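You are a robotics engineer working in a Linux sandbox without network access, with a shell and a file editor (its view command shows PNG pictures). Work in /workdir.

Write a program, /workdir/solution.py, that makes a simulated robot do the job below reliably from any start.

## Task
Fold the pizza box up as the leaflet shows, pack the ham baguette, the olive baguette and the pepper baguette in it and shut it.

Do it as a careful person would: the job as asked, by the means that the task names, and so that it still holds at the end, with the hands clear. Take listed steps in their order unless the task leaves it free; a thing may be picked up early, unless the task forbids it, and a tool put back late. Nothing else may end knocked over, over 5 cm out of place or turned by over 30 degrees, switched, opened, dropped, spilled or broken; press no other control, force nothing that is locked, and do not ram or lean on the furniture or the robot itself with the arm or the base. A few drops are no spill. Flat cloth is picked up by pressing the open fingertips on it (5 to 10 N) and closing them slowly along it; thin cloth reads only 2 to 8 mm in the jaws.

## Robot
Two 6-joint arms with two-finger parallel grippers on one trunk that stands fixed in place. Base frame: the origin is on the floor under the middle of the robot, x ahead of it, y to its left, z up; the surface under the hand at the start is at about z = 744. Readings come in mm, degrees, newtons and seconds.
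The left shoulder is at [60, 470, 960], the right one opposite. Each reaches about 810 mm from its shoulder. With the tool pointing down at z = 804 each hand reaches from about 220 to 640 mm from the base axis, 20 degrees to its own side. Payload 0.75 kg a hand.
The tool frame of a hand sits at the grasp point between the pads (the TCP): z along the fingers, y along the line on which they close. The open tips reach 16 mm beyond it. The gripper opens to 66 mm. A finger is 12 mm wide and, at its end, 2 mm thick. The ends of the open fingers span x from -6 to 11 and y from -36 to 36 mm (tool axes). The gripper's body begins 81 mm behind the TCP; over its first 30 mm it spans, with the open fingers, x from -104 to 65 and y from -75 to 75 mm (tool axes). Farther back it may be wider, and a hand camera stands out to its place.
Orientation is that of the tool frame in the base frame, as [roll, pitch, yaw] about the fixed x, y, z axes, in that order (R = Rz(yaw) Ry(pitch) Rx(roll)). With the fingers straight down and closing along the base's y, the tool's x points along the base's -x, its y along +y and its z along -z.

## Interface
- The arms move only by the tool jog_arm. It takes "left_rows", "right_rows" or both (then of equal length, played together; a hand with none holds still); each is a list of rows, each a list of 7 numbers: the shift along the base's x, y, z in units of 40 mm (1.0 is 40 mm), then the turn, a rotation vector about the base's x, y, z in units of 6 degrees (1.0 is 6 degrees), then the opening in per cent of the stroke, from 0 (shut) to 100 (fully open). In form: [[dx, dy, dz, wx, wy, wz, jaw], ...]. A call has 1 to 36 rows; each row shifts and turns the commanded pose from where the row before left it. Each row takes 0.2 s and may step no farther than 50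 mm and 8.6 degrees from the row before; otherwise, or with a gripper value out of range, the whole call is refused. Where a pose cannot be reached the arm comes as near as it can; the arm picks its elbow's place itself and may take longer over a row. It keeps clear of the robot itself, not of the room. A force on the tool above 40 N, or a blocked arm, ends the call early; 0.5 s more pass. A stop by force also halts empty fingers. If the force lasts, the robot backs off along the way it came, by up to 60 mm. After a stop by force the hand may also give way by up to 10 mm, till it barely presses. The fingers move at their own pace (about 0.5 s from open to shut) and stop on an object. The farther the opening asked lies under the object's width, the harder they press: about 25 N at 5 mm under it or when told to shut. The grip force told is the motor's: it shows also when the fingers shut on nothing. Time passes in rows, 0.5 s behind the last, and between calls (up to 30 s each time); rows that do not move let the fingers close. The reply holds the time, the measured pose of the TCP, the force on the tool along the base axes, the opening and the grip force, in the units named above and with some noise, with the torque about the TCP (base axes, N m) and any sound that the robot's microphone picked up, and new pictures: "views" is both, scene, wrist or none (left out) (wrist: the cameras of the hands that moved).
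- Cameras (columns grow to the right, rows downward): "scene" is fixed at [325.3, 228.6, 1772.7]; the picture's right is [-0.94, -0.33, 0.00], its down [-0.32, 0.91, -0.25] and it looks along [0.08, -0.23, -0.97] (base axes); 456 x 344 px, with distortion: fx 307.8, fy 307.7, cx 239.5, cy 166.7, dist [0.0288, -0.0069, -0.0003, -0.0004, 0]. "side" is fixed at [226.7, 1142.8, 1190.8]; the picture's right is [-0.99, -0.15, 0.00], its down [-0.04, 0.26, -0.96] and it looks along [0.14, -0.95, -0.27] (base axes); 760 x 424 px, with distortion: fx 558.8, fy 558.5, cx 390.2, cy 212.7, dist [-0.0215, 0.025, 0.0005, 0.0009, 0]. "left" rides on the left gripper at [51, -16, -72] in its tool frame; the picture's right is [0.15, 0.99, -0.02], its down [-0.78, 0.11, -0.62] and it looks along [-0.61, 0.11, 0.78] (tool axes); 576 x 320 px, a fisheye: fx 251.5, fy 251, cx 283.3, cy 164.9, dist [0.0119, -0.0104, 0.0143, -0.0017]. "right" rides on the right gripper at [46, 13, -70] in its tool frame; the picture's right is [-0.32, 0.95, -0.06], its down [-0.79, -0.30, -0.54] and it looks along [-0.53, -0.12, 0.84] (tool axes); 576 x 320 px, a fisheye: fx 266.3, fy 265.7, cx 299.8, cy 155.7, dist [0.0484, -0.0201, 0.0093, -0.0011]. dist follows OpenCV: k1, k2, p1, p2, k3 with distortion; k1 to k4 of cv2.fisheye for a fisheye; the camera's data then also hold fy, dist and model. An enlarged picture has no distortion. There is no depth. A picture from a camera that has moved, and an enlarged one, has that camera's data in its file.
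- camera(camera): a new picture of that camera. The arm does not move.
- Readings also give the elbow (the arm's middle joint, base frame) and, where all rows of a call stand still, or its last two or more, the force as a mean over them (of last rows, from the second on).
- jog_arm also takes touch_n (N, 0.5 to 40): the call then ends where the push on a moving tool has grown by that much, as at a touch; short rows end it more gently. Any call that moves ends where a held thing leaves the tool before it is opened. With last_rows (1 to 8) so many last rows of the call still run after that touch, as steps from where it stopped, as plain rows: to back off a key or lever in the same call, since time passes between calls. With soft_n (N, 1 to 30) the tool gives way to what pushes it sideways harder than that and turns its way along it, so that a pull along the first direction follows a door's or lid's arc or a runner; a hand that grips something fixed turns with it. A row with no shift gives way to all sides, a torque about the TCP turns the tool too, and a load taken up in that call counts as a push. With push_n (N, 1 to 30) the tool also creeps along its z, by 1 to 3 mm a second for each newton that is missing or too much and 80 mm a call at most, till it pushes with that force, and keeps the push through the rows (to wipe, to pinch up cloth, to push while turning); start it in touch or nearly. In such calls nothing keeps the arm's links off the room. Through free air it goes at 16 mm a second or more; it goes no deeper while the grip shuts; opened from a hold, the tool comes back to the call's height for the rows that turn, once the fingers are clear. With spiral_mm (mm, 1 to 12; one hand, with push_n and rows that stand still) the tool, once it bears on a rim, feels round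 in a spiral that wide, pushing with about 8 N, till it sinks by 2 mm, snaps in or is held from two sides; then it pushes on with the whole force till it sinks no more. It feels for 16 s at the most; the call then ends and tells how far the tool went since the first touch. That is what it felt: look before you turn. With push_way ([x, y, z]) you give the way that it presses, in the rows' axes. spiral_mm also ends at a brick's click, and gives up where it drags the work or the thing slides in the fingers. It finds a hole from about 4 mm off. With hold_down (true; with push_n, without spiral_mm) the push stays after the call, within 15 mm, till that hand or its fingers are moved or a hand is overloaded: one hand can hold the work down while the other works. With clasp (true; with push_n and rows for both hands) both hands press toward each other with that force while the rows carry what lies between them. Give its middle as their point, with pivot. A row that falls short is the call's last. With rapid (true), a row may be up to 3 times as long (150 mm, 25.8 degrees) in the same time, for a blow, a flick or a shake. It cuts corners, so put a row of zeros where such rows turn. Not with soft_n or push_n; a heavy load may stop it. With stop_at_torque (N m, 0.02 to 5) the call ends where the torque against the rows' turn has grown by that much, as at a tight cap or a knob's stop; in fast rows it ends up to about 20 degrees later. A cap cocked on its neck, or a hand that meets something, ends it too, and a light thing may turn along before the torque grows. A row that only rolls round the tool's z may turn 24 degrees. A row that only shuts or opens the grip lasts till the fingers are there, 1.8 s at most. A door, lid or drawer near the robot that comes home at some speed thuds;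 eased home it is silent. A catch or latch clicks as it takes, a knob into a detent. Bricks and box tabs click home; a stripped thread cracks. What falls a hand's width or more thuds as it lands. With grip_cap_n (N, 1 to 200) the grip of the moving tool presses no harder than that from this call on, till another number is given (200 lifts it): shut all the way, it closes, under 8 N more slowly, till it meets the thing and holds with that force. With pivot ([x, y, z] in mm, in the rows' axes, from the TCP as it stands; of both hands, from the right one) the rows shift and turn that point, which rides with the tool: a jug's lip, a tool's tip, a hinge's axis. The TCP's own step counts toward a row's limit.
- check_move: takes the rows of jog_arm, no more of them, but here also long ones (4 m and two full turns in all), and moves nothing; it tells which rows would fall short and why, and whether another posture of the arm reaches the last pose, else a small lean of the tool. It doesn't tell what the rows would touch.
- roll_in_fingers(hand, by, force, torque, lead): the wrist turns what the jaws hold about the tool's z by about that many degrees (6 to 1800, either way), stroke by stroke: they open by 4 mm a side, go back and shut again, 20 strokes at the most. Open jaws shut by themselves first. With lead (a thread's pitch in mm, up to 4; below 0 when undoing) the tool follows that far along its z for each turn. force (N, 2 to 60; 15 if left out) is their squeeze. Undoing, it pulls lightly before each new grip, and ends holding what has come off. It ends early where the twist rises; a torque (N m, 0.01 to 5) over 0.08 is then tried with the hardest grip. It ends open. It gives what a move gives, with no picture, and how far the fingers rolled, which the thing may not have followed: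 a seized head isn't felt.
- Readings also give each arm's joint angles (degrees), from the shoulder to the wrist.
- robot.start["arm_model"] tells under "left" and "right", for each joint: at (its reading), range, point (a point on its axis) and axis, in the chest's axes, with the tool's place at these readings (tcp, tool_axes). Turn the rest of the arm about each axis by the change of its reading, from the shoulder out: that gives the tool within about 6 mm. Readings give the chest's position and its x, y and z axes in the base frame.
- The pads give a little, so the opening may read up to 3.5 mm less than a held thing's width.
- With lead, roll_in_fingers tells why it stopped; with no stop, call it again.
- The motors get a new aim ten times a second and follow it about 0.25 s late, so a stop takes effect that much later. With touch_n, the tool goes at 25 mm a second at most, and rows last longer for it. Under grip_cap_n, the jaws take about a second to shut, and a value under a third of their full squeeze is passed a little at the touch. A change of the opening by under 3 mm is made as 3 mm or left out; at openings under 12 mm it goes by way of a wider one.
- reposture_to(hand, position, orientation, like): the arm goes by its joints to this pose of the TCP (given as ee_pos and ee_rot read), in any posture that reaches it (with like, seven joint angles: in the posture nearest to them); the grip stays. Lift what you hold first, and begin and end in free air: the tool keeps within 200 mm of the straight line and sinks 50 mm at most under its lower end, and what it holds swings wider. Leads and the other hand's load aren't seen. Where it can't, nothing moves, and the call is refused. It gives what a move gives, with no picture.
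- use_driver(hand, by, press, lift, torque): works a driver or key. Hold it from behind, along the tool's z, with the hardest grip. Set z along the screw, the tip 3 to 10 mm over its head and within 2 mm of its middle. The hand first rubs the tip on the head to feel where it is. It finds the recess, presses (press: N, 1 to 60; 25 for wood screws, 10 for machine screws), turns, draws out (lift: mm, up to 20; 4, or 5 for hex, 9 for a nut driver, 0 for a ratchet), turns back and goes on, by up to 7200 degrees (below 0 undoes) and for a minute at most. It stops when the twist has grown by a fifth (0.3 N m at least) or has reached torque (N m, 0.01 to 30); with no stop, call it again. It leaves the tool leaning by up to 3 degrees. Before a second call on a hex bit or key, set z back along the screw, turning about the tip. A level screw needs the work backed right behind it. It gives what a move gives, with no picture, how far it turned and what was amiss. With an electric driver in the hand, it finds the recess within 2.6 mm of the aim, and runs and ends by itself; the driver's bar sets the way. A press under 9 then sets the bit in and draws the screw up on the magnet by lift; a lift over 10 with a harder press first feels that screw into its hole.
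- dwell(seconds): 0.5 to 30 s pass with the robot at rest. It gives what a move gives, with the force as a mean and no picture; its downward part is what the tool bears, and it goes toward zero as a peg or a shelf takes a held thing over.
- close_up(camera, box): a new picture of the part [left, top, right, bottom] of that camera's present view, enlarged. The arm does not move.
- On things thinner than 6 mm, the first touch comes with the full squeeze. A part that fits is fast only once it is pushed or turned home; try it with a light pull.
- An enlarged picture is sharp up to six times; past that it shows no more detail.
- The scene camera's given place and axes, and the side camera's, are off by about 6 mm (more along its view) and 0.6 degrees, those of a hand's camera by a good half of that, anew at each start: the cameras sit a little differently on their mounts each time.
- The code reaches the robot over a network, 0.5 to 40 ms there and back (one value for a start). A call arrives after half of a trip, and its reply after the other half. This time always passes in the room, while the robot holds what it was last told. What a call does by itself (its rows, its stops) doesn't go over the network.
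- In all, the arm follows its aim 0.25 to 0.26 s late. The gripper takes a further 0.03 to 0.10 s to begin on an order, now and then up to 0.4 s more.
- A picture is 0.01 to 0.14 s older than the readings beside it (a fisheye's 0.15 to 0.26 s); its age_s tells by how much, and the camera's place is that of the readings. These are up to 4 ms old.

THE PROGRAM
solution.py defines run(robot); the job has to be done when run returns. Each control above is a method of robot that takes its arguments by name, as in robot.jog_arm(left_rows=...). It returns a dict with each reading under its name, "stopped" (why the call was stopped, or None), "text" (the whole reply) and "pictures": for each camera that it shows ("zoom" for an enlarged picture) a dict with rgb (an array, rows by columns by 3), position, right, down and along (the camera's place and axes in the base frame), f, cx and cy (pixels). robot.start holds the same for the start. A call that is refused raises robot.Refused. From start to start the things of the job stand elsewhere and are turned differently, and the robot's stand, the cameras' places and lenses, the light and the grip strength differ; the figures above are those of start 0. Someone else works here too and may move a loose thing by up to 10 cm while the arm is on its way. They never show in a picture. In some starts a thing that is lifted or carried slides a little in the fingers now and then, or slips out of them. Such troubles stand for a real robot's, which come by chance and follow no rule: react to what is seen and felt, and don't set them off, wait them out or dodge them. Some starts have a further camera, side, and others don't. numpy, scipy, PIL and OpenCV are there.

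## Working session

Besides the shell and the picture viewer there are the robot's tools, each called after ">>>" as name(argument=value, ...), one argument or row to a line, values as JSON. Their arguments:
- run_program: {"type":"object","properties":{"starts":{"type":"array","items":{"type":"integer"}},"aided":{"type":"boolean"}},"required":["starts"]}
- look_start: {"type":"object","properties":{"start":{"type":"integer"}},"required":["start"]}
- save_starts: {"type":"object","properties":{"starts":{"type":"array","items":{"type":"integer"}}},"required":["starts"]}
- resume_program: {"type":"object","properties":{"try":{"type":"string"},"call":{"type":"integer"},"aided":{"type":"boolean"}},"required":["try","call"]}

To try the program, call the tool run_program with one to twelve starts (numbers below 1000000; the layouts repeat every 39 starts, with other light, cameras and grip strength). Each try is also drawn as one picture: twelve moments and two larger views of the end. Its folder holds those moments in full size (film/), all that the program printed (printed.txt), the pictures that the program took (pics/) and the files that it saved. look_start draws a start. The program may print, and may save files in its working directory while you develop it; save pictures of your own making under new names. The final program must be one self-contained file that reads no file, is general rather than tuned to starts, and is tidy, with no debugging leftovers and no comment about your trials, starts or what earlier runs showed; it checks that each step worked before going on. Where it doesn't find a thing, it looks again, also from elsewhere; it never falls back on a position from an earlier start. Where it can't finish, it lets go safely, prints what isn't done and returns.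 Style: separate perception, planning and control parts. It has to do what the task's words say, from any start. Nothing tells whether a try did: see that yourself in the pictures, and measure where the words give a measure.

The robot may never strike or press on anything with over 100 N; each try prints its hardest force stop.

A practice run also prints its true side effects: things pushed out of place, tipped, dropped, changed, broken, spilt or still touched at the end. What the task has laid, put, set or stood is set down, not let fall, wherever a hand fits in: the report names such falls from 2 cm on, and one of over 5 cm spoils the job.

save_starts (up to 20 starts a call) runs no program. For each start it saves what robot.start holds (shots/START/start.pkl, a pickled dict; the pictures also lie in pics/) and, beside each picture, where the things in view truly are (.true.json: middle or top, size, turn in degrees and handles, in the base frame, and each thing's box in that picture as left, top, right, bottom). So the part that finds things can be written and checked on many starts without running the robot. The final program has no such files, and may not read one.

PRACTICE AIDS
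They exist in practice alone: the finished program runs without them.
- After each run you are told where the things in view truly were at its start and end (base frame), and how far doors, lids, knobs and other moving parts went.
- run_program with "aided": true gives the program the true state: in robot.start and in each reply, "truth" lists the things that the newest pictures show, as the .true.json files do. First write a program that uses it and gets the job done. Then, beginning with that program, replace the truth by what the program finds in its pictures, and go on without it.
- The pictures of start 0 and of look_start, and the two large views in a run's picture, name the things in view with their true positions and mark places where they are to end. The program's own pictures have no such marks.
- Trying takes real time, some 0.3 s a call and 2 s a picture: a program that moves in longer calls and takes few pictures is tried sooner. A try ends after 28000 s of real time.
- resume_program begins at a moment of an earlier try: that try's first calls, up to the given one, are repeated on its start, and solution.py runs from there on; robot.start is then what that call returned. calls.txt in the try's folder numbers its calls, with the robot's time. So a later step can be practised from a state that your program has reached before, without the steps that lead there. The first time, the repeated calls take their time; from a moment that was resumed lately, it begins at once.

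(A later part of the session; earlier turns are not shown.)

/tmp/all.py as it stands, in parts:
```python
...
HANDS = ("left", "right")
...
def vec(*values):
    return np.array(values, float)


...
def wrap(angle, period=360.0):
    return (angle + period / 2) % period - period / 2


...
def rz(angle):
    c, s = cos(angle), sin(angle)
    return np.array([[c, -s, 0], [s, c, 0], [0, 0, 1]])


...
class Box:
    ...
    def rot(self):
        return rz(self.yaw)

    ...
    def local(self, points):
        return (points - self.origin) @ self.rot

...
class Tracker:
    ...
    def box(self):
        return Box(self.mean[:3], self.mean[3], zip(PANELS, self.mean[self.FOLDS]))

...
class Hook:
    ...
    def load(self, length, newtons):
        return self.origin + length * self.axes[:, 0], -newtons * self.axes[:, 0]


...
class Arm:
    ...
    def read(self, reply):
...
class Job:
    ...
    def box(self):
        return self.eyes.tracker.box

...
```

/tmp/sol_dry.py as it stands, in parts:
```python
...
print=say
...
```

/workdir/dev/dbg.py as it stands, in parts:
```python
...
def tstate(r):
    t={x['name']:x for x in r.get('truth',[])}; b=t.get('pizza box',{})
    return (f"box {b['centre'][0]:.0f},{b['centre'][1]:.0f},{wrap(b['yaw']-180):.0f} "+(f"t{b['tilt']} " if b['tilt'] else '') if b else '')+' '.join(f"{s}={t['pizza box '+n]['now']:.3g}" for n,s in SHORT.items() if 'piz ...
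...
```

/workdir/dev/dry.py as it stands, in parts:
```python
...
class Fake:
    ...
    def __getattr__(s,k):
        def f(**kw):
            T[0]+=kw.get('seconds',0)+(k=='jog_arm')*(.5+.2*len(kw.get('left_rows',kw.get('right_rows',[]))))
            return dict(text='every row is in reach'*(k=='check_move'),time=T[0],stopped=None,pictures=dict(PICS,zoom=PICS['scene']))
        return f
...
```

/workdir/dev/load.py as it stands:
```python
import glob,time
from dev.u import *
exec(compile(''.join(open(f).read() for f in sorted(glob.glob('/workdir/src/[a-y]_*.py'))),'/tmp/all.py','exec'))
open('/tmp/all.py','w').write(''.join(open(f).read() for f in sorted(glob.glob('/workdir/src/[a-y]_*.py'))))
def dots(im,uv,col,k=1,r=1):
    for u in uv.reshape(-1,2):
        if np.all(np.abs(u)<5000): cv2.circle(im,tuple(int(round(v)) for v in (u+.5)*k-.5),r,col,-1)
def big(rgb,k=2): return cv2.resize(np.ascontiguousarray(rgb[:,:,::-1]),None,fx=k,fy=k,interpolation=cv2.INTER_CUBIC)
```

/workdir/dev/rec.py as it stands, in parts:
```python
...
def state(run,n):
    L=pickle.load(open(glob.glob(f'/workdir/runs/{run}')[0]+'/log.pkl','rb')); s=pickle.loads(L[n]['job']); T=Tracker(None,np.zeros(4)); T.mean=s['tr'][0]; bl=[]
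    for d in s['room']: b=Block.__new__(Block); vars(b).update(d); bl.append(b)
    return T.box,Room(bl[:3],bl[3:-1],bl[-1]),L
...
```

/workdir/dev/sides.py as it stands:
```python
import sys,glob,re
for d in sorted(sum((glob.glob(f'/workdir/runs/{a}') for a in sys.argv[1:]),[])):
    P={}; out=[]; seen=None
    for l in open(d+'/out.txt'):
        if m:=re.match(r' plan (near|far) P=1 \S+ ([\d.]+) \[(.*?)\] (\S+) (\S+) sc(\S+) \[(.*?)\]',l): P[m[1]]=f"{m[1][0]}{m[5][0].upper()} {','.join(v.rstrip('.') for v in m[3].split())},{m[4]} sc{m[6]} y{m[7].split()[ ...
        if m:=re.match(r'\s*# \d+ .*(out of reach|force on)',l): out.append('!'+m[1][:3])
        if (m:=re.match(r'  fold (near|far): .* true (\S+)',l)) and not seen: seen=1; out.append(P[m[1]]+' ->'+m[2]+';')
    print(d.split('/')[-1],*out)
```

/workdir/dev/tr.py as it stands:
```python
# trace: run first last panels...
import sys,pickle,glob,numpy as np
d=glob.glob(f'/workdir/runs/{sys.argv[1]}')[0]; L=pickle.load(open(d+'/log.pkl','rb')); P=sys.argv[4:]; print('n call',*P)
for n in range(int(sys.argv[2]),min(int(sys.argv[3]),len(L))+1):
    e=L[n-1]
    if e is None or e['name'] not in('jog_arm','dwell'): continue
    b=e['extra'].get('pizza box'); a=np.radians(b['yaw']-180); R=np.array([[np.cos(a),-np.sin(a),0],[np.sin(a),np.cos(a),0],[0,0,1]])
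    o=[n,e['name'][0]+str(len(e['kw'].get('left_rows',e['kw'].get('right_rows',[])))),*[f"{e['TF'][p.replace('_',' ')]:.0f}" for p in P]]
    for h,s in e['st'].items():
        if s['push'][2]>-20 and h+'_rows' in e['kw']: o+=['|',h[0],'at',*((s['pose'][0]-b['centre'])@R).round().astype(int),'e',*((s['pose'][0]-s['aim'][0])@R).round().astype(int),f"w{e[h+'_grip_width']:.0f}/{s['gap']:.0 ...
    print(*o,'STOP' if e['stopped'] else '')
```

```bash
cd /workdir && cat src/b_box.py | sed -n 1,75p; ./py dev/tr.py 062_start31 300 380 front rim inner near_front_ear far_front_ear near far 2>&1 | cut -d'|' -f1,2 | cut -c1-100 | head -60
```

```text
# ======================================================================================
# The box: its cut, in the frame of its base (x to the far side, y to the front wall)
# ======================================================================================

CARD = 3.2


def mirrored(half):
    return half + [(-x, y) for x, y in reversed(half)]


def cut_panels():
    """Each panel's parent, a point on its crease, its way from the crease, and its flat outline."""
    panels = {
        "base": (None, (0, 0), (0, 1), mirrored([(91.5, -96.5), (91.5, 96.5)])),
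        "front": ("base", (0, 96.5), (0, 1), mirrored([(93, 96.5), (93, 144.5)])),
        "rim": ("front", (0, 144.5), (0, 1), mirrored([(88.6, 144.5), (88.6, 151.4)])),
        "inner": ("rim", (0, 151.4), (0, 1), mirrored([(88.6, 151.4), (86, 196.4)])),
        "back": ("base", (0, -96.5), (0, -1), mirrored([(91, -145), (91, -96.5)])),
        "lid": ("back", (0, -145), (0, -1), mirrored([(87.3, -326.2), (87.3, -145)])),
        "flap": ("lid", (0, -326.2), (0, -1), mirrored([(70.7, -365.3), (82, -326.2)]))}
    for s, side in ((1, "far"), (-1, "near")):
        for name, parent, crease, way, outline in (
                (side, "base", (91.5, 0), (1, 0), [(91.5, -93.2), (139.5, -93.2), (139.5, 93.2), (91.5, 93.2)]),
                (side + " front ear", side, (116.3, 93.2), (0, 1),
                 [(94.8, 93.2), (137.9, 93.2), (137.9, 132.5), (128, 152.3), (94.8, 152.3)]),
                (side + " back ear", side, (116.3, -93.2), (0, -1),
                 [(94.8, -147.5), (128, -147.5), (137.9, -129), (137.9, -93.2), (94.8, -93.2)]),
                (side + " wing", "lid", (87.3, -236), (1, 0),
                 [(87.3, -318.5), (127.2, -304.3), (127.2, -194), (120.5, -180), (112, -166.5), (102.5, -156.5),
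                  (87.3, -150.5)])):
            panels[name] = (parent, (s * crease[0], crease[1]), (s * way[0], way[1]),
                            [(s * x, y) for x, y in outline][::s])
    return {name: (parent, vec(*crease, 0), vec(*way, 0), np.c_[outline, np.zeros(len(outline))])
            for name, (parent, crease, way, outline) in panels.items()}


def outline_points(outline, step):
    """Points along a closed outline, and the outward normal at each."""
    points, normals = [], []
    for a, b in zip(outline, np.roll(outline, -1, 0)):
        count = int(np.ceil(np.linalg.norm(b - a) / step))
        points += [a + (b - a) * (i + 0.5) / count for i in range(count)]
        normals += [np.cross(unit(b - a), UP)] * count
    return np.array(points), np.array(normals)


PANELS = cut_panels()
SURFACES = {name: np.concatenate([outline, outline_points(outline, 10)[0],
                                  outline_points((outline + outline.mean(0)) / 2, 30)[0]])
            for name, (_, _, _, outline) in PANELS.items()}


class Box:
    """Where the box stands (the table's point under its middle) and how far each crease is folded."""

    def __init__(self, origin, yaw, folds=None):
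        self.origin, self.yaw = np.array(origin, float), float(yaw)
        self.folds = dict(folds or dict.fromkeys(PANELS, 0.0))

    @property
    def rot(self):
        return rz(self.yaw)

    def at(self, x, y, z=0.0):
        return self.origin + self.rot @ vec(x, y, z)

    def local(self, points):
        return (points - self.origin) @ self.rot

    def folded(self, changes):
        return Box(self.origin, self.yaw, {**self.folds, **changes})

    def frame(self, name):
n call front rim inner near_front_ear far_front_ear near far
300 j19 52 58 19 85 87 86 90 | l at -14 114 98 e 2 0 0 w66/66 g0 p 0 0 0 
301 d0 52 58 19 85 87 86 90 
306 j11 52 58 19 85 87 85 90 | r at 92 6 13 e 0 0 0 w2/0 g30 p 0 0 -12 
307 j24 68 67 42 87 89 86 90 | l at -14 91 39 e 0 -1 -1 w50/38 g29 p 0 1 -7 
308 j2 68 53 68 88 89 90 90 | l at -13 92 34 e 1 0 3 w47/35 g26 p 0 4 -7 
309 j2 75 14 109 89 89 90 91 | l at -13 90 32 e 1 -4 8 w42/28 g29 p 0 4 -3 
310 j2 78 6 118 92 92 91 91 | l at -12 89 30 e 2 -7 9 w41/22 g27 p 0 3 -1 
311 j3 83 7 122 92 89 92 91 | l at -12 88 24 e 4 -6 17 w38/28 g26 p 0 0 -3 
312 j4 58 25 65 85 88 86 91 | l at -11 101 24 e 2 -2 0 w49/48 g0 p 0 0 0 
314 j4 52 25 65 85 88 85 91 | l at -17 107 73 e 3 -1 3 w49/48 g0 p 0 0 0 
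316 j4 52 25 65 85 88 85 91 | r at 92 25 59 e -1 1 -1 w36/36 g0 p 0 0 0 
317 j23 52 25 65 85 88 85 91 | l at -339 679 270 e 3 0 1 w64/66 g0 p 0 0 0 
321 d0 52 25 65 85 88 85 91 
325 j17 52 25 65 85 88 85 91 | l at -117 132 142 e 1 1 1 w64/66 g0 p 0 0 0 
326 d0 52 25 65 85 88 85 91 
329 j18 52 25 65 85 88 85 91 | l at -340 678 270 e 2 -2 0 w64/66 g0 p 0 0 0 
333 j15 52 25 65 85 88 85 91 | l at -248 537 268 e -1 -1 -1 w64/66 g0 p 0 0 0 
334 d0 52 25 65 85 88 85 91 
337 j20 52 25 65 85 87 85 90 | r at 95 36 26 e 0 -1 0 w2/0 g30 p 0 0 0 
338 j4 52 25 65 85 87 85 90 | r at 94 36 27 e -1 0 0 w36/36 g0 p 0 0 0 
340 j3 52 25 65 85 87 85 90 | r at 93 37 76 e -1 1 0 w36/36 g0 p 0 0 0 
341 d0 52 25 65 85 87 85 90 
344 j13 52 25 65 85 87 85 90 | l at 20 118 97 e 2 1 2 w64/66 g0 p 0 0 0 
345 d0 52 25 65 85 87 85 90 
350 j11 52 25 65 85 87 85 90 | r at 94 -54 13 e 1 0 -1 w2/0 g30 p 0 0 -12 
351 j26 85 44 79 89 89 85 90 | l at 18 92 32 e 0 3 -6 w38/37 g1 p 0 1 -7 
352 j2 88 54 90 89 90 86 90 | l at 18 94 22 e 0 5 -7 w35/34 g1 p 0 4 -7 
353 j2 88 55 95 89 90 86 90 | l at 19 93 22 e 1 1 -2 w28/27 g1 p 0 4 -3 
354 j2 89 57 100 89 90 87 90 | l at 20 94 23 e 1 -1 3 w21/21 g1 p 0 3 -1 
355 j3 88 60 98 89 90 87 90 | l at 19 91 6 e 0 0 -1 w28/27 g1 p 0 0 -3 
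356 j2 90 70 110 90 90 88 90 | l at 20 98 4 e 1 0 -3 w8/0 g30 p 0 0 -3 
357 j10 90 70 110 90 90 88 90 | l at 18 99 4 e 1 0 -3 w9/0 g10 p 0 0 -8 
358 j10 90 70 110 90 90 88 90 | l at 18 98 4 e 0 1 -2 w9/0 g9 p 0 0 -8 
359 j10 90 70 110 90 90 88 90 | l at 18 98 4 e 0 1 -2 w9/0 g9 p 0 0 -8 
360 j10 90 70 110 90 90 88 90 | l at 17 98 4 e -1 1 -3 w9/0 g9 p 0 0 -8 
361 j11 90 70 110 90 90 88 90 | l at 18 99 4 e 0 1 -3 w9/0 g7 p 0 0 -8 
362 j2 90 66 109 90 90 88 92 | l at 18 96 3 e 0 -1 -1 w13/16 g1 p 0 0 0 
363 j4 90 71 110 90 90 88 92 | l at 18 98 3 e 1 0 -1 w8/0 g17 p 0 0 5 
364 j10 90 71 110 90 90 88 92 | l at 18 99 3 e 1 1 -1 w8/0 g17 p 0 0 -8 
365 j10 90 71 109 90 90 88 91 | l at 18 98 3 e 1 1 -3 w9/0 g17 p 0 0 -8 
366 j10 90 71 109 90 90 88 91 | l at 18 98 3 e 1 1 -3 w9/0 g18 p 0 0 -8 
367 j10 90 71 110 90 90 88 91 | l at 18 98 3 e 1 1 -3 w8/0 g16 p 0 0 -8 
368 j11 90 72 109 90 90 88 91 | l at 19 98 3 e 2 1 -4 w9/0 g18 p 0 0 -8 
369 j2 89 66 106 90 90 88 91 | l at 18 96 8 e 1 -2 3 w16/16 g1 p 0 0 0 
370 j4 90 71 110 90 90 88 91 | l at 18 98 8 e 1 0 2 w8/0 g30 p 0 0 5 
371 j10 90 71 110 90 90 88 91 | l at 18 98 8 e 1 0 2 w9/0 g10 p 0 0 -8 
372 j10 90 71 109 90 90 88 91 | l at 18 98 8 e 2 0 1 w9/0 g12 p 0 0 -8 
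373 j10 90 71 109 90 90 88 91 | l at 18 98 8 e 2 0 1 w9/0 g6 p 0 0 -8 
374 j10 90 71 109 90 90 88 91 | l at 17 99 7 e 1 0 0 w9/0 g6 p 0 0 -8 
375 j11 90 71 109 90 90 88 90 | l at 18 98 6 e 1 0 0 w10/0 g8 p 0 0 -8 
376 j2 89 65 106 90 90 88 91 | l at 16 95 9 e -1 -3 3 w16/16 g1 p 0 0 0 
377 j10 52 36 65 85 87 86 90 | l at 21 97 110 e 3 -1 3 w30/30 g0 p 0 0 0 
378 j4 52 36 65 85 87 86 90 | r at 94 -56 8 e 0 0 -2 w36/36 g0 p 0 0 0 
380 j4 52 36 65 85 87 86 90 | r at 94 -63 57 e -1 -1 0 w36/36 g0 p 0 0 0 
```

```bash
cd /workdir && ./part 062_start30 95 135 170 | head -50;  ./py dev/tr.py 062_start30 98 112 near far | cut -c1-150
```

```text
99 s152/180 l124/127 r46/47 d 2 -4 0 0 far:93/89
 # 107 ['stopped in row 25 (left hand): the force on the tool passed its limit at 40 N']
Trouble in raising the sides: stopped in row 25 (left hand): the force on the tool passed its limit at 40 N
114 s205/230 d 1 -4 0 0 far:93/89 near:0/76 near front ear:0/-3 near back ear:0/-3
116 room 4s 2,0,-1 0,-7,0 145 h2,-7,0 o2,-7,0 p3,-6,-0
120 s202/229 l0/0 r12/12 d 2 -4 0 0 far:93/89 far back ear:-39/-36 near:0/76 near front ear:0/-3 near back ear:0/-3
 fold near: 74 (19) true 76
 fold near front ear: -3 (2) true -3
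 fold near back ear: -2 (4) true -3
120 s255/283 l0/0 r12/12 d 2 -4 0 0 far:93/89 far back ear:-39/-36
== 120 turning the front ears in
 plan near front ear P=1 0.8s 1.2 [ 448. -156.] -31 left sc0.1 [-99. 125.] hold [-25. -66.] [-0.3 0.6]
 plan far front ear P=1 0.0s None
125 s176/199 l75/77 r42/42 d 1 -3 0 0 far back ear:-39/-36
129 crease t212 box=449,-150,-30 Rs=69 Ls=89 Rfe=143 Rbe=-3 Lbe=-36 | -2 1 -2 w40 g1 p0
n call near far
101 j5 0 89 | r at 4 -2 3 e 2 1 1 w64/66 g0 p 0 0 -6 
102 j1 0 89 
103 j8 0 89 | l at -112 36 10 e -1 0 2 w66/66 g0 p 0 0 -5 
104 j3 -0 89 | l at -106 37 10 e 0 2 0 w66/66 g0 p 18 0 -3 
105 j12 5 89 | l at -105 37 13 e 0 1 1 w66/66 g0 p 18 0 -2 
106 j6 5 89 | l at -105 31 13 e -1 2 1 w66/66 g0 p 18 0 -2 
107 j25 142 89 | l at -50 29 31 e -4 0 3 w27/26 g1 p 2 0 -14 STOP
108 j4 138 89 | l at -50 29 31 e 0 0 0 w36/37 g0 p 0 0 0 | r at 5 -1 4 e 0 0 0 w64/66 g0 p 0 0 0 
110 j4 76 89 | l at -77 34 74 e -1 2 -4 w36/37 g0 p 0 0 0 
112 j4 76 89 | r at -8 -17 45 e -1 -3 -5 w64/66 g0 p 0 0 0 
```

```bash
cd /workdir && ./part 062_start31 100 130 170 | head -30;  ./py dev/tr.py 062_start31 104 114 near far | cut -c1-150; python3 dev/sides.py '06[12]*' | cut -c1-200
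```

```text
102 s214/224 l124/131 r48/48 d 4 5 -2 0 
 # 110 ['stopped in row 14 (left hand): the force on the tool passed its limit at 40 N']
Trouble in raising the sides: stopped in row 14 (left hand): the force on the tool passed its limit at 40 N
117 s179/190 d 3 5 -2 0 near:0/9
119 room 4s 3,12,-1 6,2,0 164 h5,5,-2 o4,5,-1 p5,5,-2
123 s180/190 l0/0 r0/0 d 4 5 -2 0 near:0/9
 fold near: 26 (6) true 9
 fold near front ear: -1 (1) true 0
 fold near back ear: 2 (1) true 0
123 s232/246 l0/0 r0/0 d 4 5 -2 0 near:26/9
 plan near P=1 1.0s 5.4 [ 399. -191.] -29 left sc0 [-114. 76.] hold [50. 66.] [0. 0.]
125 s236/248 d 4 5 -2 0 near:26/9
127 room 4s 3,12,-1 6,2,0 164 h5,5,-2 o5,5,-1 p5,4,-2
 plan near P=77 2.1s 5.9 [ 387. -191.] -29 left sc0 [-114. 39.] hold [0. 0.] [-0.3 0.6]
n call near far
104 j5 0 90 | r at 2 3 2 e 1 -2 3 w66/66 g1 p 0 0 -6 
105 j1 0 90 
106 j8 0 90 | l at -112 45 9 e 1 1 4 w66/66 g0 p 0 0 -5 
107 j4 -0 90 | l at -107 46 8 e 0 2 -1 w66/66 g0 p 18 0 -3 
108 j12 5 90 | l at -108 46 11 e -1 1 0 w66/66 g0 p 18 0 -2 
109 j6 5 90 | l at -107 39 11 e -2 1 -1 w66/66 g0 p 18 0 -2 
110 j25 26 90 | l at -104 39 28 e -54 0 1 w66/26 g0 p 2 0 -14 STOP
111 j4 9 90 | l at -120 39 25 e -2 0 -3 w66/66 g0 p 0 0 0 | r at -9 7 2 e 2 0 0 w66/66 g0 p 0 0 0 
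113 j3 9 90 | l at -124 48 68 e -1 1 -6 w66/66 g0 p 0 0 0 
061_start10 fR 316,-209,-9 sc0.0 y37 ->93; nL 383,-146,-18 sc0.5 y39 ->85;
061_start15 fR 364,-149,-4 sc0.0 y-1 ->93; nL 414,-129,-13 sc0.0 y39 ->87;
061_start17 fR 293,-100,-7 sc0.0 y37 ->94; nL 384,-120,-20 sc0.5 y39 ->92;
061_start18 fR 391,-171,22 sc0.5 y-1 ->90; nL 429,-128,-14 sc0.0 y39 ->88;
061_start19 fL 315,9,4 sc0.5 y39 ->91; nR 398,-4,2 sc0.5 y37 ->85;
061_start21 fR 347,-61,-9 sc0.0 y-39 ->93; nL 422,-65,-18 sc0.2 y-37 ->88; !out !for
061_start22 fR 346,-126,-18 sc0.0 y-1 ->93; nL 395,-128,-18 sc0.2 y39 ->87;
061_start23 fR 334,-165,11 sc0.0 y-1 ->93; nL 407,-120,-7 sc0.0 y39 ->86;
061_start24 nR 436,-65,22 sc0.0 y39 ->88; fR 347,-115,4 sc0.0 y-39 ->87;
061_start26 fR 317,-206,-12 sc0.0 y37 ->93; nL 363,-193,-21 sc0.5 y76 ->88; !out !out
061_start27 nL 436,-119,-3 sc0.0 y76 ->86; fR 346,-164,-2 sc0.0 y37 ->85;
061_start7 nR 441,-56,19 sc0.0 y39 ->92; fR 336,-154,10 sc0.0 y-1 ->90;
062_start10 fR 316,-209,-9 sc0.0 y37 ->93; nL 376,-144,-17 sc0.5 y39 ->86;
062_start17 fR 294,-100,-7 sc0.0 y37 ->93; nL 385,-121,-20 sc0.5 y39 ->88; !for !for !for !out
062_start28 fL 360,-64,32 sc0.0 y76 ->84; nR 423,-63,-21 sc0.0 y37 ->87;
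062_start29 fR 344,-194,0 sc0.0 y37 ->92; nL 403,-173,-18 sc0.0 y76 ->84;
062_start30 fR 441,-190,-27 sc0.0 y-1 ->92; !for nL 432,-150,-27 sc0.0 y39 ->76; !for
062_start31 fR 330,-206,-9 sc0.0 y37 ->92; !for nL 389,-181,-27 sc0.0 y39 ->9; nL 399,-191,-29 sc0.0 y76 ->85;
062_start33 nL 456,-126,-7 sc0.0 y76 ->86; fR 381,-100,-23 sc0.0 y-1 ->86;
062_start35 nL 478,-63,1 sc0.0 y39 ->87; fL 398,12,37 sc0.0 y39 ->86;
062_start36 fR 294,-173,-6 sc0.0 y37 ->91; nL 401,-103,-15 sc0.2 y39 ->86;
062_start38 fR 354,-130,-8 sc0.0 y-1 ->88; nR 424,-59,-17 sc0.0 y37 ->89;
062_start60 fR 347,-61,-8 sc0.0 y-39 ->93; nL 430,-62,-18 sc0.0 y-37 ->86; !for !for
062_start65 fR 316,-206,-12 sc0.0 y37 ->87; nL 381,-186,-18 sc0.2 y76 ->86;
```

```bash
cd /workdir && cat > dev/sides2.py <<'E'
import sys,pickle,glob,re,numpy as np
for d in sorted(glob.glob(f'/workdir/runs/{sys.argv[1]}')):
    try: L=pickle.load(open(d+'/log.pkl','rb'))
    except Exception: continue
    o=[d.split('/')[-1]]
    for m in re.finditer(r'== (\d+) (turning the front|raising the front|locking|turning the back|raising the back)',open(d+'/out.txt').read()):
        n=int(m[1])
        while L[n-1] is None or 'TF' not in L[n-1]: n-=1
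        T=L[n-1]['TF']; o.append(' '.join(f"{T[p]:.0f}" for p in ('near','far','near front ear','far front ear'))+' |')
    print(*o[:4])
E
./py dev/sides2.py '06[12]*'; ./py dev/tr.py 062_start31 150 215 near far near_front_ear far_front_ear| cut -c1-100 | awk '{k=$3" "$4" "$5" "$6; if(k!=p)print; p=k}'
```

```text
061_start10 85 89 -11 -33 | 75 84 82 82 | 75 84 82 82 |
061_start15 87 90 -13 -40 | 80 83 81 83 | 80 87 81 83 |
061_start17 92 89 -34 -40 | 81 83 78 80 | 81 83 79 80 |
061_start18 88 89 -21 -32 | 79 82 77 81 | 79 82 78 81 |
061_start19 85 90 -10 -23 | 85 83 82 84 | 83 83 82 84 |
061_start21 88 90 -18 -40 | 81 83 76 81 | 80 83 76 81 |
061_start22 87 90 -14 -38 | 79 82 79 80 | 79 82 79 80 |
061_start23 86 89 -12 -40 | 78 82 80 85 | 78 82 80 85 |
061_start24 88 87 -20 -15 | 80 79 80 84 | 80 79 80 84 |
061_start26 88 90 -18 -36 | 79 82 74 74 | 78 82 74 76 |
061_start27 86 85 -13 -9 | 79 85 76 82 | 78 83 76 82 |
061_start7 89 90 -33 -31 | 81 82 82 81 | 81 82 83 81 |
062_start10 86 89 -12 -38 | 79 84 82 85 | 79 84 82 84 |
062_start17 88 89 -19 -39 | 79 83 78 81 | 79 83 78 81 |
062_start28 87 84 -14 -8 | 79 78 77 84 | 79 78 77 84 |
062_start29 84 77 -8 -17 | 77 83 75 84 | 77 83 75 84 |
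062_start30 76 89 -3 -36 | 63 82 83 77 | 63 83 83 78 |
062_start31 85 90 -9 -36 | 73 82 85 74 | 73 82 85 76 |
062_start33 86 86 -11 -12 | 78 79 78 81 | 78 83 78 81 |
062_start35 87 86 -16 -11 | 79 80 79 78 | 79 79 79 78 |
062_start36 86 90 -11 -32 | 80 81 74 84 | 78 88 75 84 |
062_start38 89 88 -22 -19 | 89 80 77 81 | 82 80 77 81 |
062_start60 86 89 -13 -37 | 86 83 78 82 | 81 83 78 82 |
062_start65 86 87 -13 -13 | 78 81 75 68 | 78 76 75 69 |
n call near far near_front_ear far_front_ear
151 j24 85 90 -9 -36 | l at -350 676 264 e -5 -1 -5 w66/66 g0 p 0 0 0 | r at 184 -318 271 e -1 1 1 w
175 j33 81 90 146 -36 | l at -55 61 25 e 2 3 0 w40/39 g0 p 0 0 0 
176 d0 80 90 146 -36 
177 j11 73 90 85 -36 | l at -61 97 71 e 1 0 1 w40/40 g0 p 0 0 0 
193 j33 73 84 85 86 | r at 60 91 25 e 1 2 0 w23/23 g0 p 0 0 0 
194 j5 73 84 85 128 | r at 58 67 27 e 0 3 2 w41/39 g1 p 0 0 0 
196 j11 73 82 85 74 | r at 63 102 70 e 0 -1 0 w41/40 g0 p 0 0 0 
```

```bash
cd /workdir && cat dev/rolls2.py | head -30; grep -n "def note" -A25 dev/dbg.py | head -60
```

```text
exec(open('/workdir/dev/rec.py').read())
import sys
for d in sorted(sum((glob.glob(f'/workdir/runs/{a}') for a in sys.argv[1:]),[])):
    T=open(d+'/out.txt').read(); m=re.search(r'== (\d+) locking.*?\n(\d+) crease',T,re.S)
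    if not m: continue
    n=int(m[2]); box,_,L=state(d.split('/')[-1],n-1); o=[]
    h=max(HANDS,key=lambda h:box.local(L[n-1]['st'][h]['pose'][0])[1]); z=box.rot.T@L[n-1]['st'][h]['aim'][1][:,2]
    k=next(i for i in range(n,n+20) if L[i]['name']=='dwell')
    for i in (n-3,n-2,n-1,k,k+1,k+2):
        s=L[i]['st'][h]; e=(s['pose'][0]-s['aim'][0])@box.rot; o.append('%d,%d e%d,%d'%tuple(np.round([L[i]['TF']['front'],L[i]['TF']['rim'],e[1],e[2]])))
    print(d.split('/')[-1][1:].replace('start',''),h[0],'s%d r%d'%(round(atan2(-z[1],-z[2])),round(np.degrees(np.arcsin(z[0])))),'|'.join(o))
```

```bash
cd /workdir && cat src/e_plan.py | sed -n 1,215p
```

```text
# ======================================================================================
# Planning: the choice of hands, strokes, the box's place, and routes through the air
# ======================================================================================


def penalty(margin, comfortable):
    """Nothing for a comfortable margin, rising to 3 as it shrinks, and endless where there is none."""
    return np.where(margin >= 0, 3 * np.clip(1 - margin / comfortable, 0, 1) ** 2, np.inf)


def posture_cost(q):
    """Cost of joint paths (..., keys, 6) that come near the joints' limits or the wrist's dead point."""
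    margins = np.minimum(q - JOINT_LOW, JOINT_HIGH - q).min(-2)
    jump = np.abs(np.diff(q, axis=-2)).max((-1, -2), initial=0)
    return penalty(margins, vec(5, 7, 5, 20, 14, 10)).sum(-1) + penalty(60 - jump, 35)


def spared_points(touches):
    return np.concatenate([np.full(len(points), 97.0 * (name in touches)) for name, points in SURFACES.items()])


@dataclass
class Room:
    """What stands round the box, and the outline of the table as far as it is known."""
    tall: list
    low: list
    table: Block

    @property
    def blocks(self):
        return self.tall + self.low

    def clearance(self, points):
        return np.minimum.reduce([block.distance(points) for block in self.blocks])

    def inset(self, points):
        return -self.table.distance(points)


@dataclass
class Plan:
    cost: float = np.inf
    box: Box = None
    hands: tuple = ()
    strokes: tuple = ()

    def __lt__(self, other):
        return self.cost < other.cost


class Planner:
    """Picks among the variants of a stroke, for the box where it stands or where it could be slid to.

    `places` gives the cost of sliding it to each; `whim` lets chance choose among variants that are about as good;
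    `berth` keeps the hands so much farther apart.
    """

    def __init__(self, chains, room, box, places=None, whim=0.0, berth=0.0):
        self.chains, self.room, self.box, self.whim, self.berth = chains, room, box, whim, berth
        self.slides = places or {box: 0.0}
        self.places = list(self.slides)
        self.rots = np.array([place.rot for place in self.places])
        self.origins = np.array([place.origin for place in self.places])
        self.surfaces = {}

    def surface(self, folds):
        tag = tuple(folds.items())
        if tag not in self.surfaces:
            self.surfaces[tag] = self.box.at_origin().folded(folds).surface()
        return self.surfaces[tag]

    def heading(self, hand):
        x, y, _ = self.box.local(self.chains[hand].shoulder)
        return atan2(-y, -x)

    def everywhere(self, points, which=slice(None)):
        return self.origins[which, None] + points @ self.rots[which].transpose(0, 2, 1)

    def cost(self, hand, stroke, surfaces=None):
        """Cost of a stroke for one hand, at each place."""
        tips, rots, gaps = stroke.poses()
        cost = posture_cost(self.chains[hand].solve(self.everywhere(tips), self.rots[:, None] @ rots))
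        good = np.isfinite(cost)
        if not good.any():
            return cost
        points = hand_points(tips, rots, gaps)
        if surfaces is None:
            surfaces = np.array([self.surface(key.folds) for key in stroke.keys])
        card = hand_distance(surfaces, tips, rots, gaps, spared_points(stroke.touches))
        card = np.where(surfaces[..., 2] > CARD, card, np.inf).min()
        cost += stroke.cost + self.whim * random() + penalty(card - 3, 10) + penalty(points[:, 8:, 2].min() - 4, 6)
        if np.isfinite(cost).any():
            cost[good] += 2 * penalty(self.room.clearance(self.everywhere(points.reshape(-1, 3), good)).min(1) + 2, 20)
            on_table = points[[key.mark == "table" for key in stroke.keys], :4].reshape(-1, 3)
            cost[good] += penalty(self.room.inset(self.everywhere(on_table, good)).min(1, initial=99) - 2, 10)
        return cost

    def place_cost(self, states):
        """Cost of sliding the box to each place, and of its raised panels coming near other things there."""
        before, raised = (self.everywhere(points[::5]) for points in (self.surface({}), states[states[:, 2] > 3 * CARD]))
        margins = [block.distance(raised).min(1) - block.distance(before).min(1, initial=0) for block in self.room.blocks]
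        return list(self.slides.values()) + penalty(np.min(margins, axis=0) + 2, 12)

    def with_holder(self, strokes, make_holds):
        """The best stroke for one hand together with a hold for the other."""
        states = np.unique(np.concatenate([self.surface(key.folds) for key in strokes[0].keys]).round(), axis=0)
        place_cost, best = self.place_cost(states), Plan()
        every_state = np.array([self.surface(key.folds) for key in strokes[0].keys[::2]])
        for worker, holder in (HANDS, HANDS[::-1]):
            works = sorted(((self.cost(worker, s) + place_cost, s) for s in strokes), key=lambda w: w[0].min())
            if works[0][0].min() >= best.cost:
                continue
            holds = [(self.cost(holder, h, every_state), h) for h in make_holds(self.box.at_origin(), self.heading(holder))]
            holds = [(cost, h) for cost, h in holds if np.isfinite(cost).any()]
            if not holds:
                continue
            hold_costs = np.array([cost for cost, _ in holds])
            held = Stroke([h.keys[0] for _, h in holds], ()).poses()
            for cost, stroke in works[:40]:
                if cost.min() >= best.cost:
                    break
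                twist = np.cross(stroke.load[0] - held[0], stroke.load[1])[:, 2]
                apart = hands_apart(stroke.poses(), held) - self.berth
                pair = penalty(apart - 6, 22) + 1.8 * penalty(1500 - np.abs(twist), 1500)
                total = cost + hold_costs + pair[:, None]
                for h in np.argsort(total.min(1))[:30]:
                    plan = Plan(total[h].min(), self.places[total[h].argmin()], (worker, holder), (stroke, holds[h][1]))
                    if plan < best:
                        best = min(best, replace(plan, cost=plan.cost + penalty(self.arms_apart(plan) - self.berth, 25)))
        return best

    def arms_apart(self, plan):
        """The least room between either arm and the other one with its hand, in a plan's two strokes."""
        poses = [Stroke(in_base_frame(stroke.keys, plan.box), ()).poses() for stroke in plan.strokes]
        bones = [np.concatenate([self.chains[hand].bones(q) for q in self.chains[hand].solve(tips, rots)])
                 for hand, (tips, rots, _) in zip(plan.hands, poses)]
        return min(cdist(*bones).min() - 88, *(hand_distance(b, *p).min() - 42 for b, p in zip(bones, poses[::-1])))

    def in_turn(self, parts, hands):
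        """The best stroke of each part, for hands that work clear of each other."""
        states = np.concatenate([self.surface(key.folds) for strokes in parts for key in strokes[0].keys])
        costs = [np.array([self.cost(hand, s) for s in strokes]) for hand, strokes in zip(hands, parts)]
        total = self.place_cost(states) + sum(cost.min(0) for cost in costs)
        p = total.argmin()
        return Plan(total[p], self.places[p], hands, [strokes[cost[:, p].argmin()] for strokes, cost in zip(parts, costs)])

    def for_packing(self, loaf, slot):
        """The best way for either hand to lay a baguette across the box at `slot`."""
        room = replace(self.room, low=[])
        anywhere, best = Planner(self.chains, room, self.box, self.slides), Plan()
        place_cost = self.place_cost(self.surface({}))
        for pitch, hand in product((0, -10, 10, -19, 19, -26, 26, -33, 33, -40, 40), HANDS):
            put_pitch = np.clip(0.6 * pitch, -16, 16)
            for put in loaf_grips(vec(0, slot), 0, put_pitch, 48):
                costs = anywhere.cost(hand, put) + place_cost
                place = self.places[costs.argmin()]
                there = Planner(self.chains, room, place, whim=self.whim)
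                for pick in loaf_grips(place.local(loaf[:3]), loaf[3] - place.yaw, pitch, 60):
                    if costs.min() + pick.cost < best.cost:
                        for stroke in carry_strokes(pick, put, pitch - put_pitch):
                            cost = there.cost(hand, stroke)[0] + place_cost[costs.argmin()]
                            best = min(best, Plan(cost, place, (hand,), (stroke,)))
        return best

    def for_sliding(self):
        """The hand and the hold, on a wall if one stands, that suit all the places."""
        options = []
        for hand in HANDS:
            for hold in wall_grips(self.box.at_origin()) or hold_strokes(self.box, self.heading(hand)):
                key = hold.keys[0]
                q = self.chains[hand].solve(self.everywhere(key.tip[None])[:, 0], self.rots @ key.rot)
                cost = self.cost(hand, hold).max() + posture_cost(q) + 4 * key.rot[2, 2] + np.linalg.norm(key.tip) / 200
                options.append((cost, hand, hold))
        cost, hand, hold = min(options, key=lambda option: option[0])
        if not np.isfinite(cost):
            raise Trouble("no hand can slide the box")
        return hand, hold


def hands_apart(moving, standing):
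    """For each standing pose of one hand, its least distance from the other hand in all its moving poses."""
    one = hand_distance(hand_points(*standing).reshape(-1, 3), *moving).min(0).reshape(len(standing[0]), -1)
    return np.minimum(one.min(1), hand_distance(hand_points(*moving).reshape(-1, 3), *standing).min(1))


def places_within_sliding(box, room, fineness, nudge):
    """Places on the table that the box can be slid to, with the cost of each.

    They are free ones or, given a `nudge`, those where it has to shift a loose thing by at most so much.
    """
    shape = box.at_origin().surface()

    def clearances(moves, thinning=1):
        points = posed(shape[::thinning], np.r_[box.origin, box.yaw] + moves)
        return np.stack([block.distance(points).min(-1) for block in room.blocks], -1)

    swings = np.arange(-63, 64, 9 / fineness) if box.standing() else [0]
    moves = grid(np.arange(-144, 145, 12 / fineness), np.arange(-96, 241, 24 / fineness), [0], swings)
    moves = moves[(room.inset(box.origin + moves[:, :3]) > min(45, room.inset(box.origin) - 1))
                  & (np.abs(box.yaw + moves[:, 3]) < max(45, abs(box.yaw) + 1))]
    first = clearances(np.zeros(4))
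    least = np.minimum([8 / fineness - nudge * block.loose for block in room.blocks], first - 0.1)
    last = np.concatenate([clearances(some, 5) for some in np.array_split(moves, 40)])
    moves = moves[(last > least).all(1) & (last.min(1) < (4 if nudge else np.inf))]
    moves = moves[::len(moves) // 2500 + 1]
    on_way = np.min([clearances(part * moves) for part in np.linspace(1, 0, 12, endpoint=False)], axis=0)
    free, risk = (on_way > least - 2).all(1), (np.minimum(first, 20) - on_way).max(1, initial=0) / 20
    costs = 1 + np.linalg.norm(moves[:, :2], axis=1) / 150 + np.abs(moves[:, 3]) / 50 + 2 * risk ** 2
    return {Box(box.origin + move[:3], box.yaw + move[3], box.folds): cost for move, cost in zip(moves[free], costs[free])}


def in_base_frame(keys, box):
    return [replace(key, tip=box.at(*key.tip), rot=box.rot @ key.rot, push=box.rot @ key.push) for key in keys]
```

```bash
cd /workdir && cat > dev/rolls3.py <<'E'
exec(open('/workdir/dev/rec.py').read())
import sys
for d in sorted(sum((glob.glob(f'/workdir/runs/{a}') for a in sys.argv[1:]),[])):
    T=open(d+'/out.txt').read(); m=re.search(r'== (\d+) locking.*?\n(\d+) crease',T,re.S)
    if not m: continue
    n=int(m[2]); box,_,L=state(d.split('/')[-1],n-1); o=[]
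    h=max(HANDS,key=lambda h:box.local(L[n-1]['st'][h]['pose'][0])[1]); z=box.rot.T@L[n-1]['st'][h]['aim'][1][:,2]
    g=[x for x in HANDS if x!=h][0]
    s0=max(i for i in range(n-30,n) if L[i] and L[i]['name']=='check_move')
    k=next(i for i in range(n,n+20) if L[i]['name']=='dwell')
    def P(i):
        b=L[i]['extra']['pizza box']; return vec(*b['centre'])+rz(b['yaw']-180)@vec(0,96,0), b['yaw']
    def D(i): return '%d,%d,%.1f'%(*((P(i)[0]-P(s0-4)[0])@box.rot)[:2].round(),wrap(P(i)[1]-P(s0-4)[1]))
    for i in range(k+1,k+7):
        s=L[i]['st'][h]; e=(s['pose'][0]-s['aim'][0])@box.rot; o.append('%d:%d,%d'%tuple(np.round([L[i]['TF']['inner'],e[1],e[2]])))
    print(d.split('/')[-1][1:].replace('start',''),h[0],'x%d'%box.local(L[n-1]['st'][h]['aim'][0])[0],'hold',*box.local(L[n-1]['st'][g]['aim'][0])[:2].round().astype(int),'|',D(s0+1),D(s0+2),D(k),D(k+4),'|',*o)
E
./py dev/rolls3.py '06[12]*'
```

```text
61_10 l x-14 hold 91 -60 | 1,-1,0.0 1,-1,0.0 1,-1,0.0 1,-2,0.0 | 8:9,-1 12:6,9 15:1,16 8:0,0 8:0,0 2:0,2
61_15 l x15 hold 91 -60 | -2,0,0.0 -2,0,0.0 -2,0,0.0 -2,0,0.0 | 9:2,-2 22:-1,1 33:-3,6 54:-2,6 56:-2,5 58:-4,1
61_17 l x14 hold 92 -60 | 0,0,0.0 0,0,0.0 1,0,-1.0 1,0,-1.0 | 9:4,-4 23:2,-1 35:0,3 52:0,3 61:1,1 60:0,2
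61_18 l x-15 hold -92 -60 | -4,1,1.0 -2,1,0.0 -2,1,0.0 -4,0,1.0 | 7:2,-5 15:0,-1 31:0,3 36:0,1 54:-1,0 54:-1,0
61_19 l x-15 hold -92 -60 | 3,0,0.0 3,0,0.0 3,-1,0.0 3,-1,0.0 | 7:3,-4 18:1,0 32:-1,4 49:-1,4 52:-3,5 73:-6,6
61_21 l x-14 hold -92 -60 | 2,0,0.0 3,-1,0.0 2,-1,0.0 2,-1,0.0 | 9:4,-3 21:3,1 33:1,4 51:1,5 58:0,0 58:0,1
61_22 l x-15 hold 92 -60 | -5,-1,1.0 -5,-1,1.0 -5,-1,1.0 -4,-3,1.0 | 8:1,-6 21:0,-2 38:-1,-1 46:1,-1 58:-1,-1 60:1,-1
61_23 l x14 hold 92 -60 | -2,0,0.0 -2,0,0.0 -2,0,0.0 -2,0,0.0 | 8:3,-5 20:2,0 21:2,0 41:1,0 41:3,0 56:2,0
61_24 l x-15 hold -91 -60 | 0,0,0.0 0,-1,0.0 1,-1,0.0 1,-1,0.0 | 7:3,-4 17:2,1 28:-1,5 52:-1,4 55:-1,2 56:-2,0
61_26 l x-15 hold 91 -60 | -1,0,0.0 -1,0,0.0 -3,0,1.0 -1,0,0.0 | 10:4,-2 24:3,2 34:-1,7 49:-1,9 52:-1,12 74:-6,8
61_27 l x-14 hold 91 -30 | 3,1,-1.0 3,1,-1.0 1,0,0.0 1,1,0.0 | 9:3,-4 19:2,1 36:1,5 51:0,7 56:1,4 58:1,2
61_7 l x14 hold 91 -60 | -1,0,0.0 -1,0,0.0 -1,0,0.0 0,0,0.0 | 9:2,-4 20:1,0 38:0,3 53:0,5 55:-1,6 71:-6,7
62_10 l x-14 hold 92 -60 | 1,0,0.0 1,0,0.0 -2,-1,1.0 1,-1,0.0 | 12:1,-6 27:2,-2 38:0,3 52:-1,5 54:0,8 74:-6,9
62_17 l x14 hold 92 -60 | 4,1,-1.0 4,1,-1.0 5,1,-1.0 4,1,-1.0 | 13:3,-3 29:2,-3 29:2,-4 41:1,0 59:2,0 59:2,0
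62_28 l x15 hold 91 -60 | -5,0,1.0 -5,0,1.0 -5,0,1.0 -5,0,1.0 | 10:3,-5 25:2,-1 38:1,2 54:1,3 57:1,5 99:-2,6
62_29 l x-14 hold -92 -60 | 1,-1,0.0 1,-1,0.0 1,-1,0.0 2,-2,-1.0 | 10:3,-3 22:1,0 40:-1,1 46:1,-1 55:0,1 61:0,0
62_30 l x15 hold 91 -60 | 1,0,0.0 1,0,0.0 1,0,0.0 2,-3,0.0 | 4:3,2 5:0,13 5:-3,21 5:-2,1 5:-2,1 1:-1,-1
62_31 l x-14 hold 91 -60 | -1,-1,0.0 -2,-1,1.0 -8,-6,3.0 -8,-6,3.0 | 8:3,0 21:2,7 34:-2,11 44:-6,15 30:-2,1 30:-2,1
62_33 l x-15 hold -92 -60 | 0,0,0.0 0,0,0.0 -1,0,0.0 2,-2,-1.0 | 7:2,-5 15:1,0 33:0,1 40:0,0 51:0,1 57:0,0
62_35 l x-14 hold -92 -60 | 2,0,0.0 2,0,0.0 2,0,0.0 1,0,0.0 | 8:3,-3 20:1,0 37:0,2 40:0,1 59:0,-1 59:0,-1
62_36 l x15 hold 91 -60 | 0,0,0.0 -2,-1,1.0 -5,-2,2.0 -2,-2,1.0 | 10:-1,-5 26:0,-2 26:0,-2 45:1,0 58:0,0 61:1,-1
62_38 l x14 hold 91 -60 | 2,0,0.0 2,0,0.0 2,1,0.0 2,0,0.0 | 9:3,-4 21:2,0 34:1,4 54:1,4 54:1,3 58:0,-2
62_60 l x-15 hold -92 -60 | -5,0,1.0 -3,-1,0.0 -3,-1,0.0 -2,-2,0.0 | 7:2,-5 18:1,-1 42:2,1 42:0,-2 58:0,0 58:0,0
62_65 l x14 hold 91 -60 | 0,0,0.0 0,0,0.0 -2,-1,1.0 -2,-1,1.0 | 10:3,-3 24:2,1 37:-1,5 55:0,6 57:0,5 60:0,-5
```

```bash
cd /workdir && ./part 062_start17 280 385 130 | grep -v "^[0-9]* s[0-9]\|room\| fold " | head -40;  ./py dev/tr.py 062_start17 288 297 back lid flap | cut -c1-150; cat > /tmp/f.py <<'E'
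exec(open('/workdir/dev/rec.py').read())
import pickle
for r,ns in (('062_start17',(294,295,323,351)),('062_start60',(301,302,326)),('062_start30',(106,107)),('062_start31',(109,110))):
    L=pickle.load(open(f'/workdir/runs/{r}/log.pkl','rb'))
    for n in ns:
        e=L[n-1]
        for h in HANDS:
            if h+'_rows' in e['kw']: print(r,n,h,len(e['kw'][h+'_rows']),np.round(e[h+'_joint angles']),np.round(e[h+'_contact_force']),np.round(e['st'][h]['push']),bool(e['stopped']))
E
./py /tmp/f.py
```

```text
== 280 raising the back wall
 plan back P=1 0.4s 3.6 [391. -29.] -15 right sc0 [ 36. -341.] hold [25. 0.] [ 0.2 -0.1]
 plan back P=170 0.7s 3.1 [343. -53.] -6 right sc0 [ 36. -341.] hold [25. 0.] [ 0.2 -0.1]
 # 295 ['stopped in row 6 (right hand): the force on the tool passed its limit at 47 N']
Trouble in raising the back wall: stopped in row 6 (right hand): the force on the tool passed its limit at 47 N
 plan back P=1 0.3s 4.1 [392. -30.] -15 right sc0 [ 36. -341.] hold [50. 0.] [0.5 0. ]
 plan back P=174 0.6s 3.6 [308. -30.] 3 right sc0 [ 36. -341.] hold [25. 0.] [0.3 0. ]
 # 323 ['stopped in row 6 (right hand): the force on the tool passed its limit at 40 N']
Trouble in raising the back wall: stopped in row 6 (right hand): the force on the tool passed its limit at 40 N
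 plan back P=1 0.4s 3.7 [395. -34.] -15 right sc0 [ 36. -341.] hold [25. 33.] [ 0. -0.3]
 plan back P=180 0.6s 3.9 [347. -34.] -6 right sc0.4 [ 36. -340.] hold [25. 0.] [0.3 0. ]
 # 351 ['stopped in row 6 (right hand): the force on the tool passed its limit at 49 N']
Trouble in raising the back wall: stopped in row 6 (right hand): the force on the tool passed its limit at 49 N
 plan back P=1 0.4s 4.5 [394. -34.] -15 right sc0 [ 36. -341.] hold [25. 0.] [ 0.1 -0.2]
 plan back P=174 0.7s 3.2 [346. -58.] -6 right sc0 [ 36. -341.] hold [ 25. -33.] [ 0.3 -0.4]
 plan back P=1 0.4s 2.1 [347. -57.] -5 right sc0.4 [ 36. -340.] hold [25. 0.] [ 0.2 -0.4]
n call back lid flap
291 j5 0 0 0 | l at 17 -6 3 e -1 -1 3 w65/66 g0 p 0 0 -6 
292 j1 0 0 0 
293 j8 0 -0 0 | r at 24 -347 10 e 0 -1 2 w66/66 g0 p 0 0 -5 
294 j3 0 -0 0 | r at 26 -341 12 e 1 -1 2 w66/66 g1 p 0 11 -3 
295 j6 0 -0 0 | r at 23 -346 10 e -2 -6 2 w65/66 g0 p 0 11 -3 STOP
296 j4 0 -0 0 | l at 17 -6 3 e 0 0 0 w65/66 g0 p 0 0 0 | r at 23 -347 10 e 0 0 0 w65/66 g0 p 0 0 0 
062_start17 294 left 3 [55. 58.  0. 54. -3. 54. 12.] [ 1.  8. 22.] [ -3. -11. -22.] False
062_start17 294 right 3 [  9.  14.   0. 143.  57.  16. -14.] [ -5. -11.  -0.] [ 3. 11. -3.] False
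062_start17 295 left 6 [55. 58.  0. 54. -3. 54. 12.] [ 2. -3.  4.] [ -3. -11. -22.] True
062_start17 295 right 6 [  8.  14.   0. 143.  58.  16. -15.] [0. 0. 2.] [ 3. 11. -3.] True
062_start17 323 left 6 [ 59.  61.   0.  50. -25.  52.  58.] [-6. 11.  3.] [ -3. -11. -22.] True
062_start17 323 right 6 [  7.  14.   0. 144.  60.  16. -17.] [-2. -4. 11.] [ 3. 11. -3.] True
062_start17 351 left 6 [ 47.  59.   0.  52.  16.  61. 116.] [ 3. -2.  5.] [ -3. -11. -22.] True
062_start17 351 right 6 [  7.  14.   0. 143.  58.  17. -15.] [-0. -4. 10.] [ 3. 11. -3.] True
062_start60 301 left 3 [ 62.  59.   0.  52. -15.  57.  52.] [-5. 17. 21.] [ -2. -11. -22.] False
062_start60 301 right 3 [  6.  17.   0. 137.  48.  22. -16.] [ -4. -15.  -2.] [ 2. 11. -3.] False
062_start60 302 left 6 [ 62.  59.   0.  51. -15.  57.  52.] [-2.  4.  4.] [ -2. -11. -22.] True
062_start60 302 right 6 [  5.  17.   0. 137.  49.  22. -15.] [-4. -3. 11.] [ 2. 11. -3.] True
062_start60 326 left 6 [59. 56.  0. 58. -7. 49. 16.] [1. 0. 5.] [ -2. -11. -22.] True
062_start60 326 right 6 [  4.  16.   0. 138.  50.  22. -16.] [-2. -2. 11.] [ 2. 11. -3.] True
062_start30 106 left 6 [ 60.  50.   0.  71.  12.  36. -76.] [-23.  27.  10.] [16. -8. -2.] False
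062_start30 106 right 6 [ 33.  37.   0. 102.  43.  31.  88.] [ 8. -8. 24.] [-16.   8. -22.] False
062_start30 107 left 25 [ 57.  60.   0.  47.  10.  51. -74.] [-3.  4.  4.] [  2.  -1. -14.] True
062_start30 107 right 25 [ 32.  37.   0. 102.  44.  31.  87.] [ 4.  3. -1.] [ -2.   1. -22.] True
062_start31 109 left 6 [ 65.  52.   0.  66.  11.  36. -67.] [-22.  28.   9.] [16. -8. -2.] False
062_start31 109 right 6 [ 31.  31.   0. 115.  50.  30.  75.] [ 8. -6. 22.] [-16.   8. -22.] False
062_start31 110 left 25 [ 65.  52.   0.  62.  10.  42. -67.] [ 0. -1. -0.] [  2.  -1. -14.] True
062_start31 110 right 25 [ 31.  31.   0. 115.  49.  30.  76.] [-1. -2.  5.] [ -2.   1. -22.] True
```

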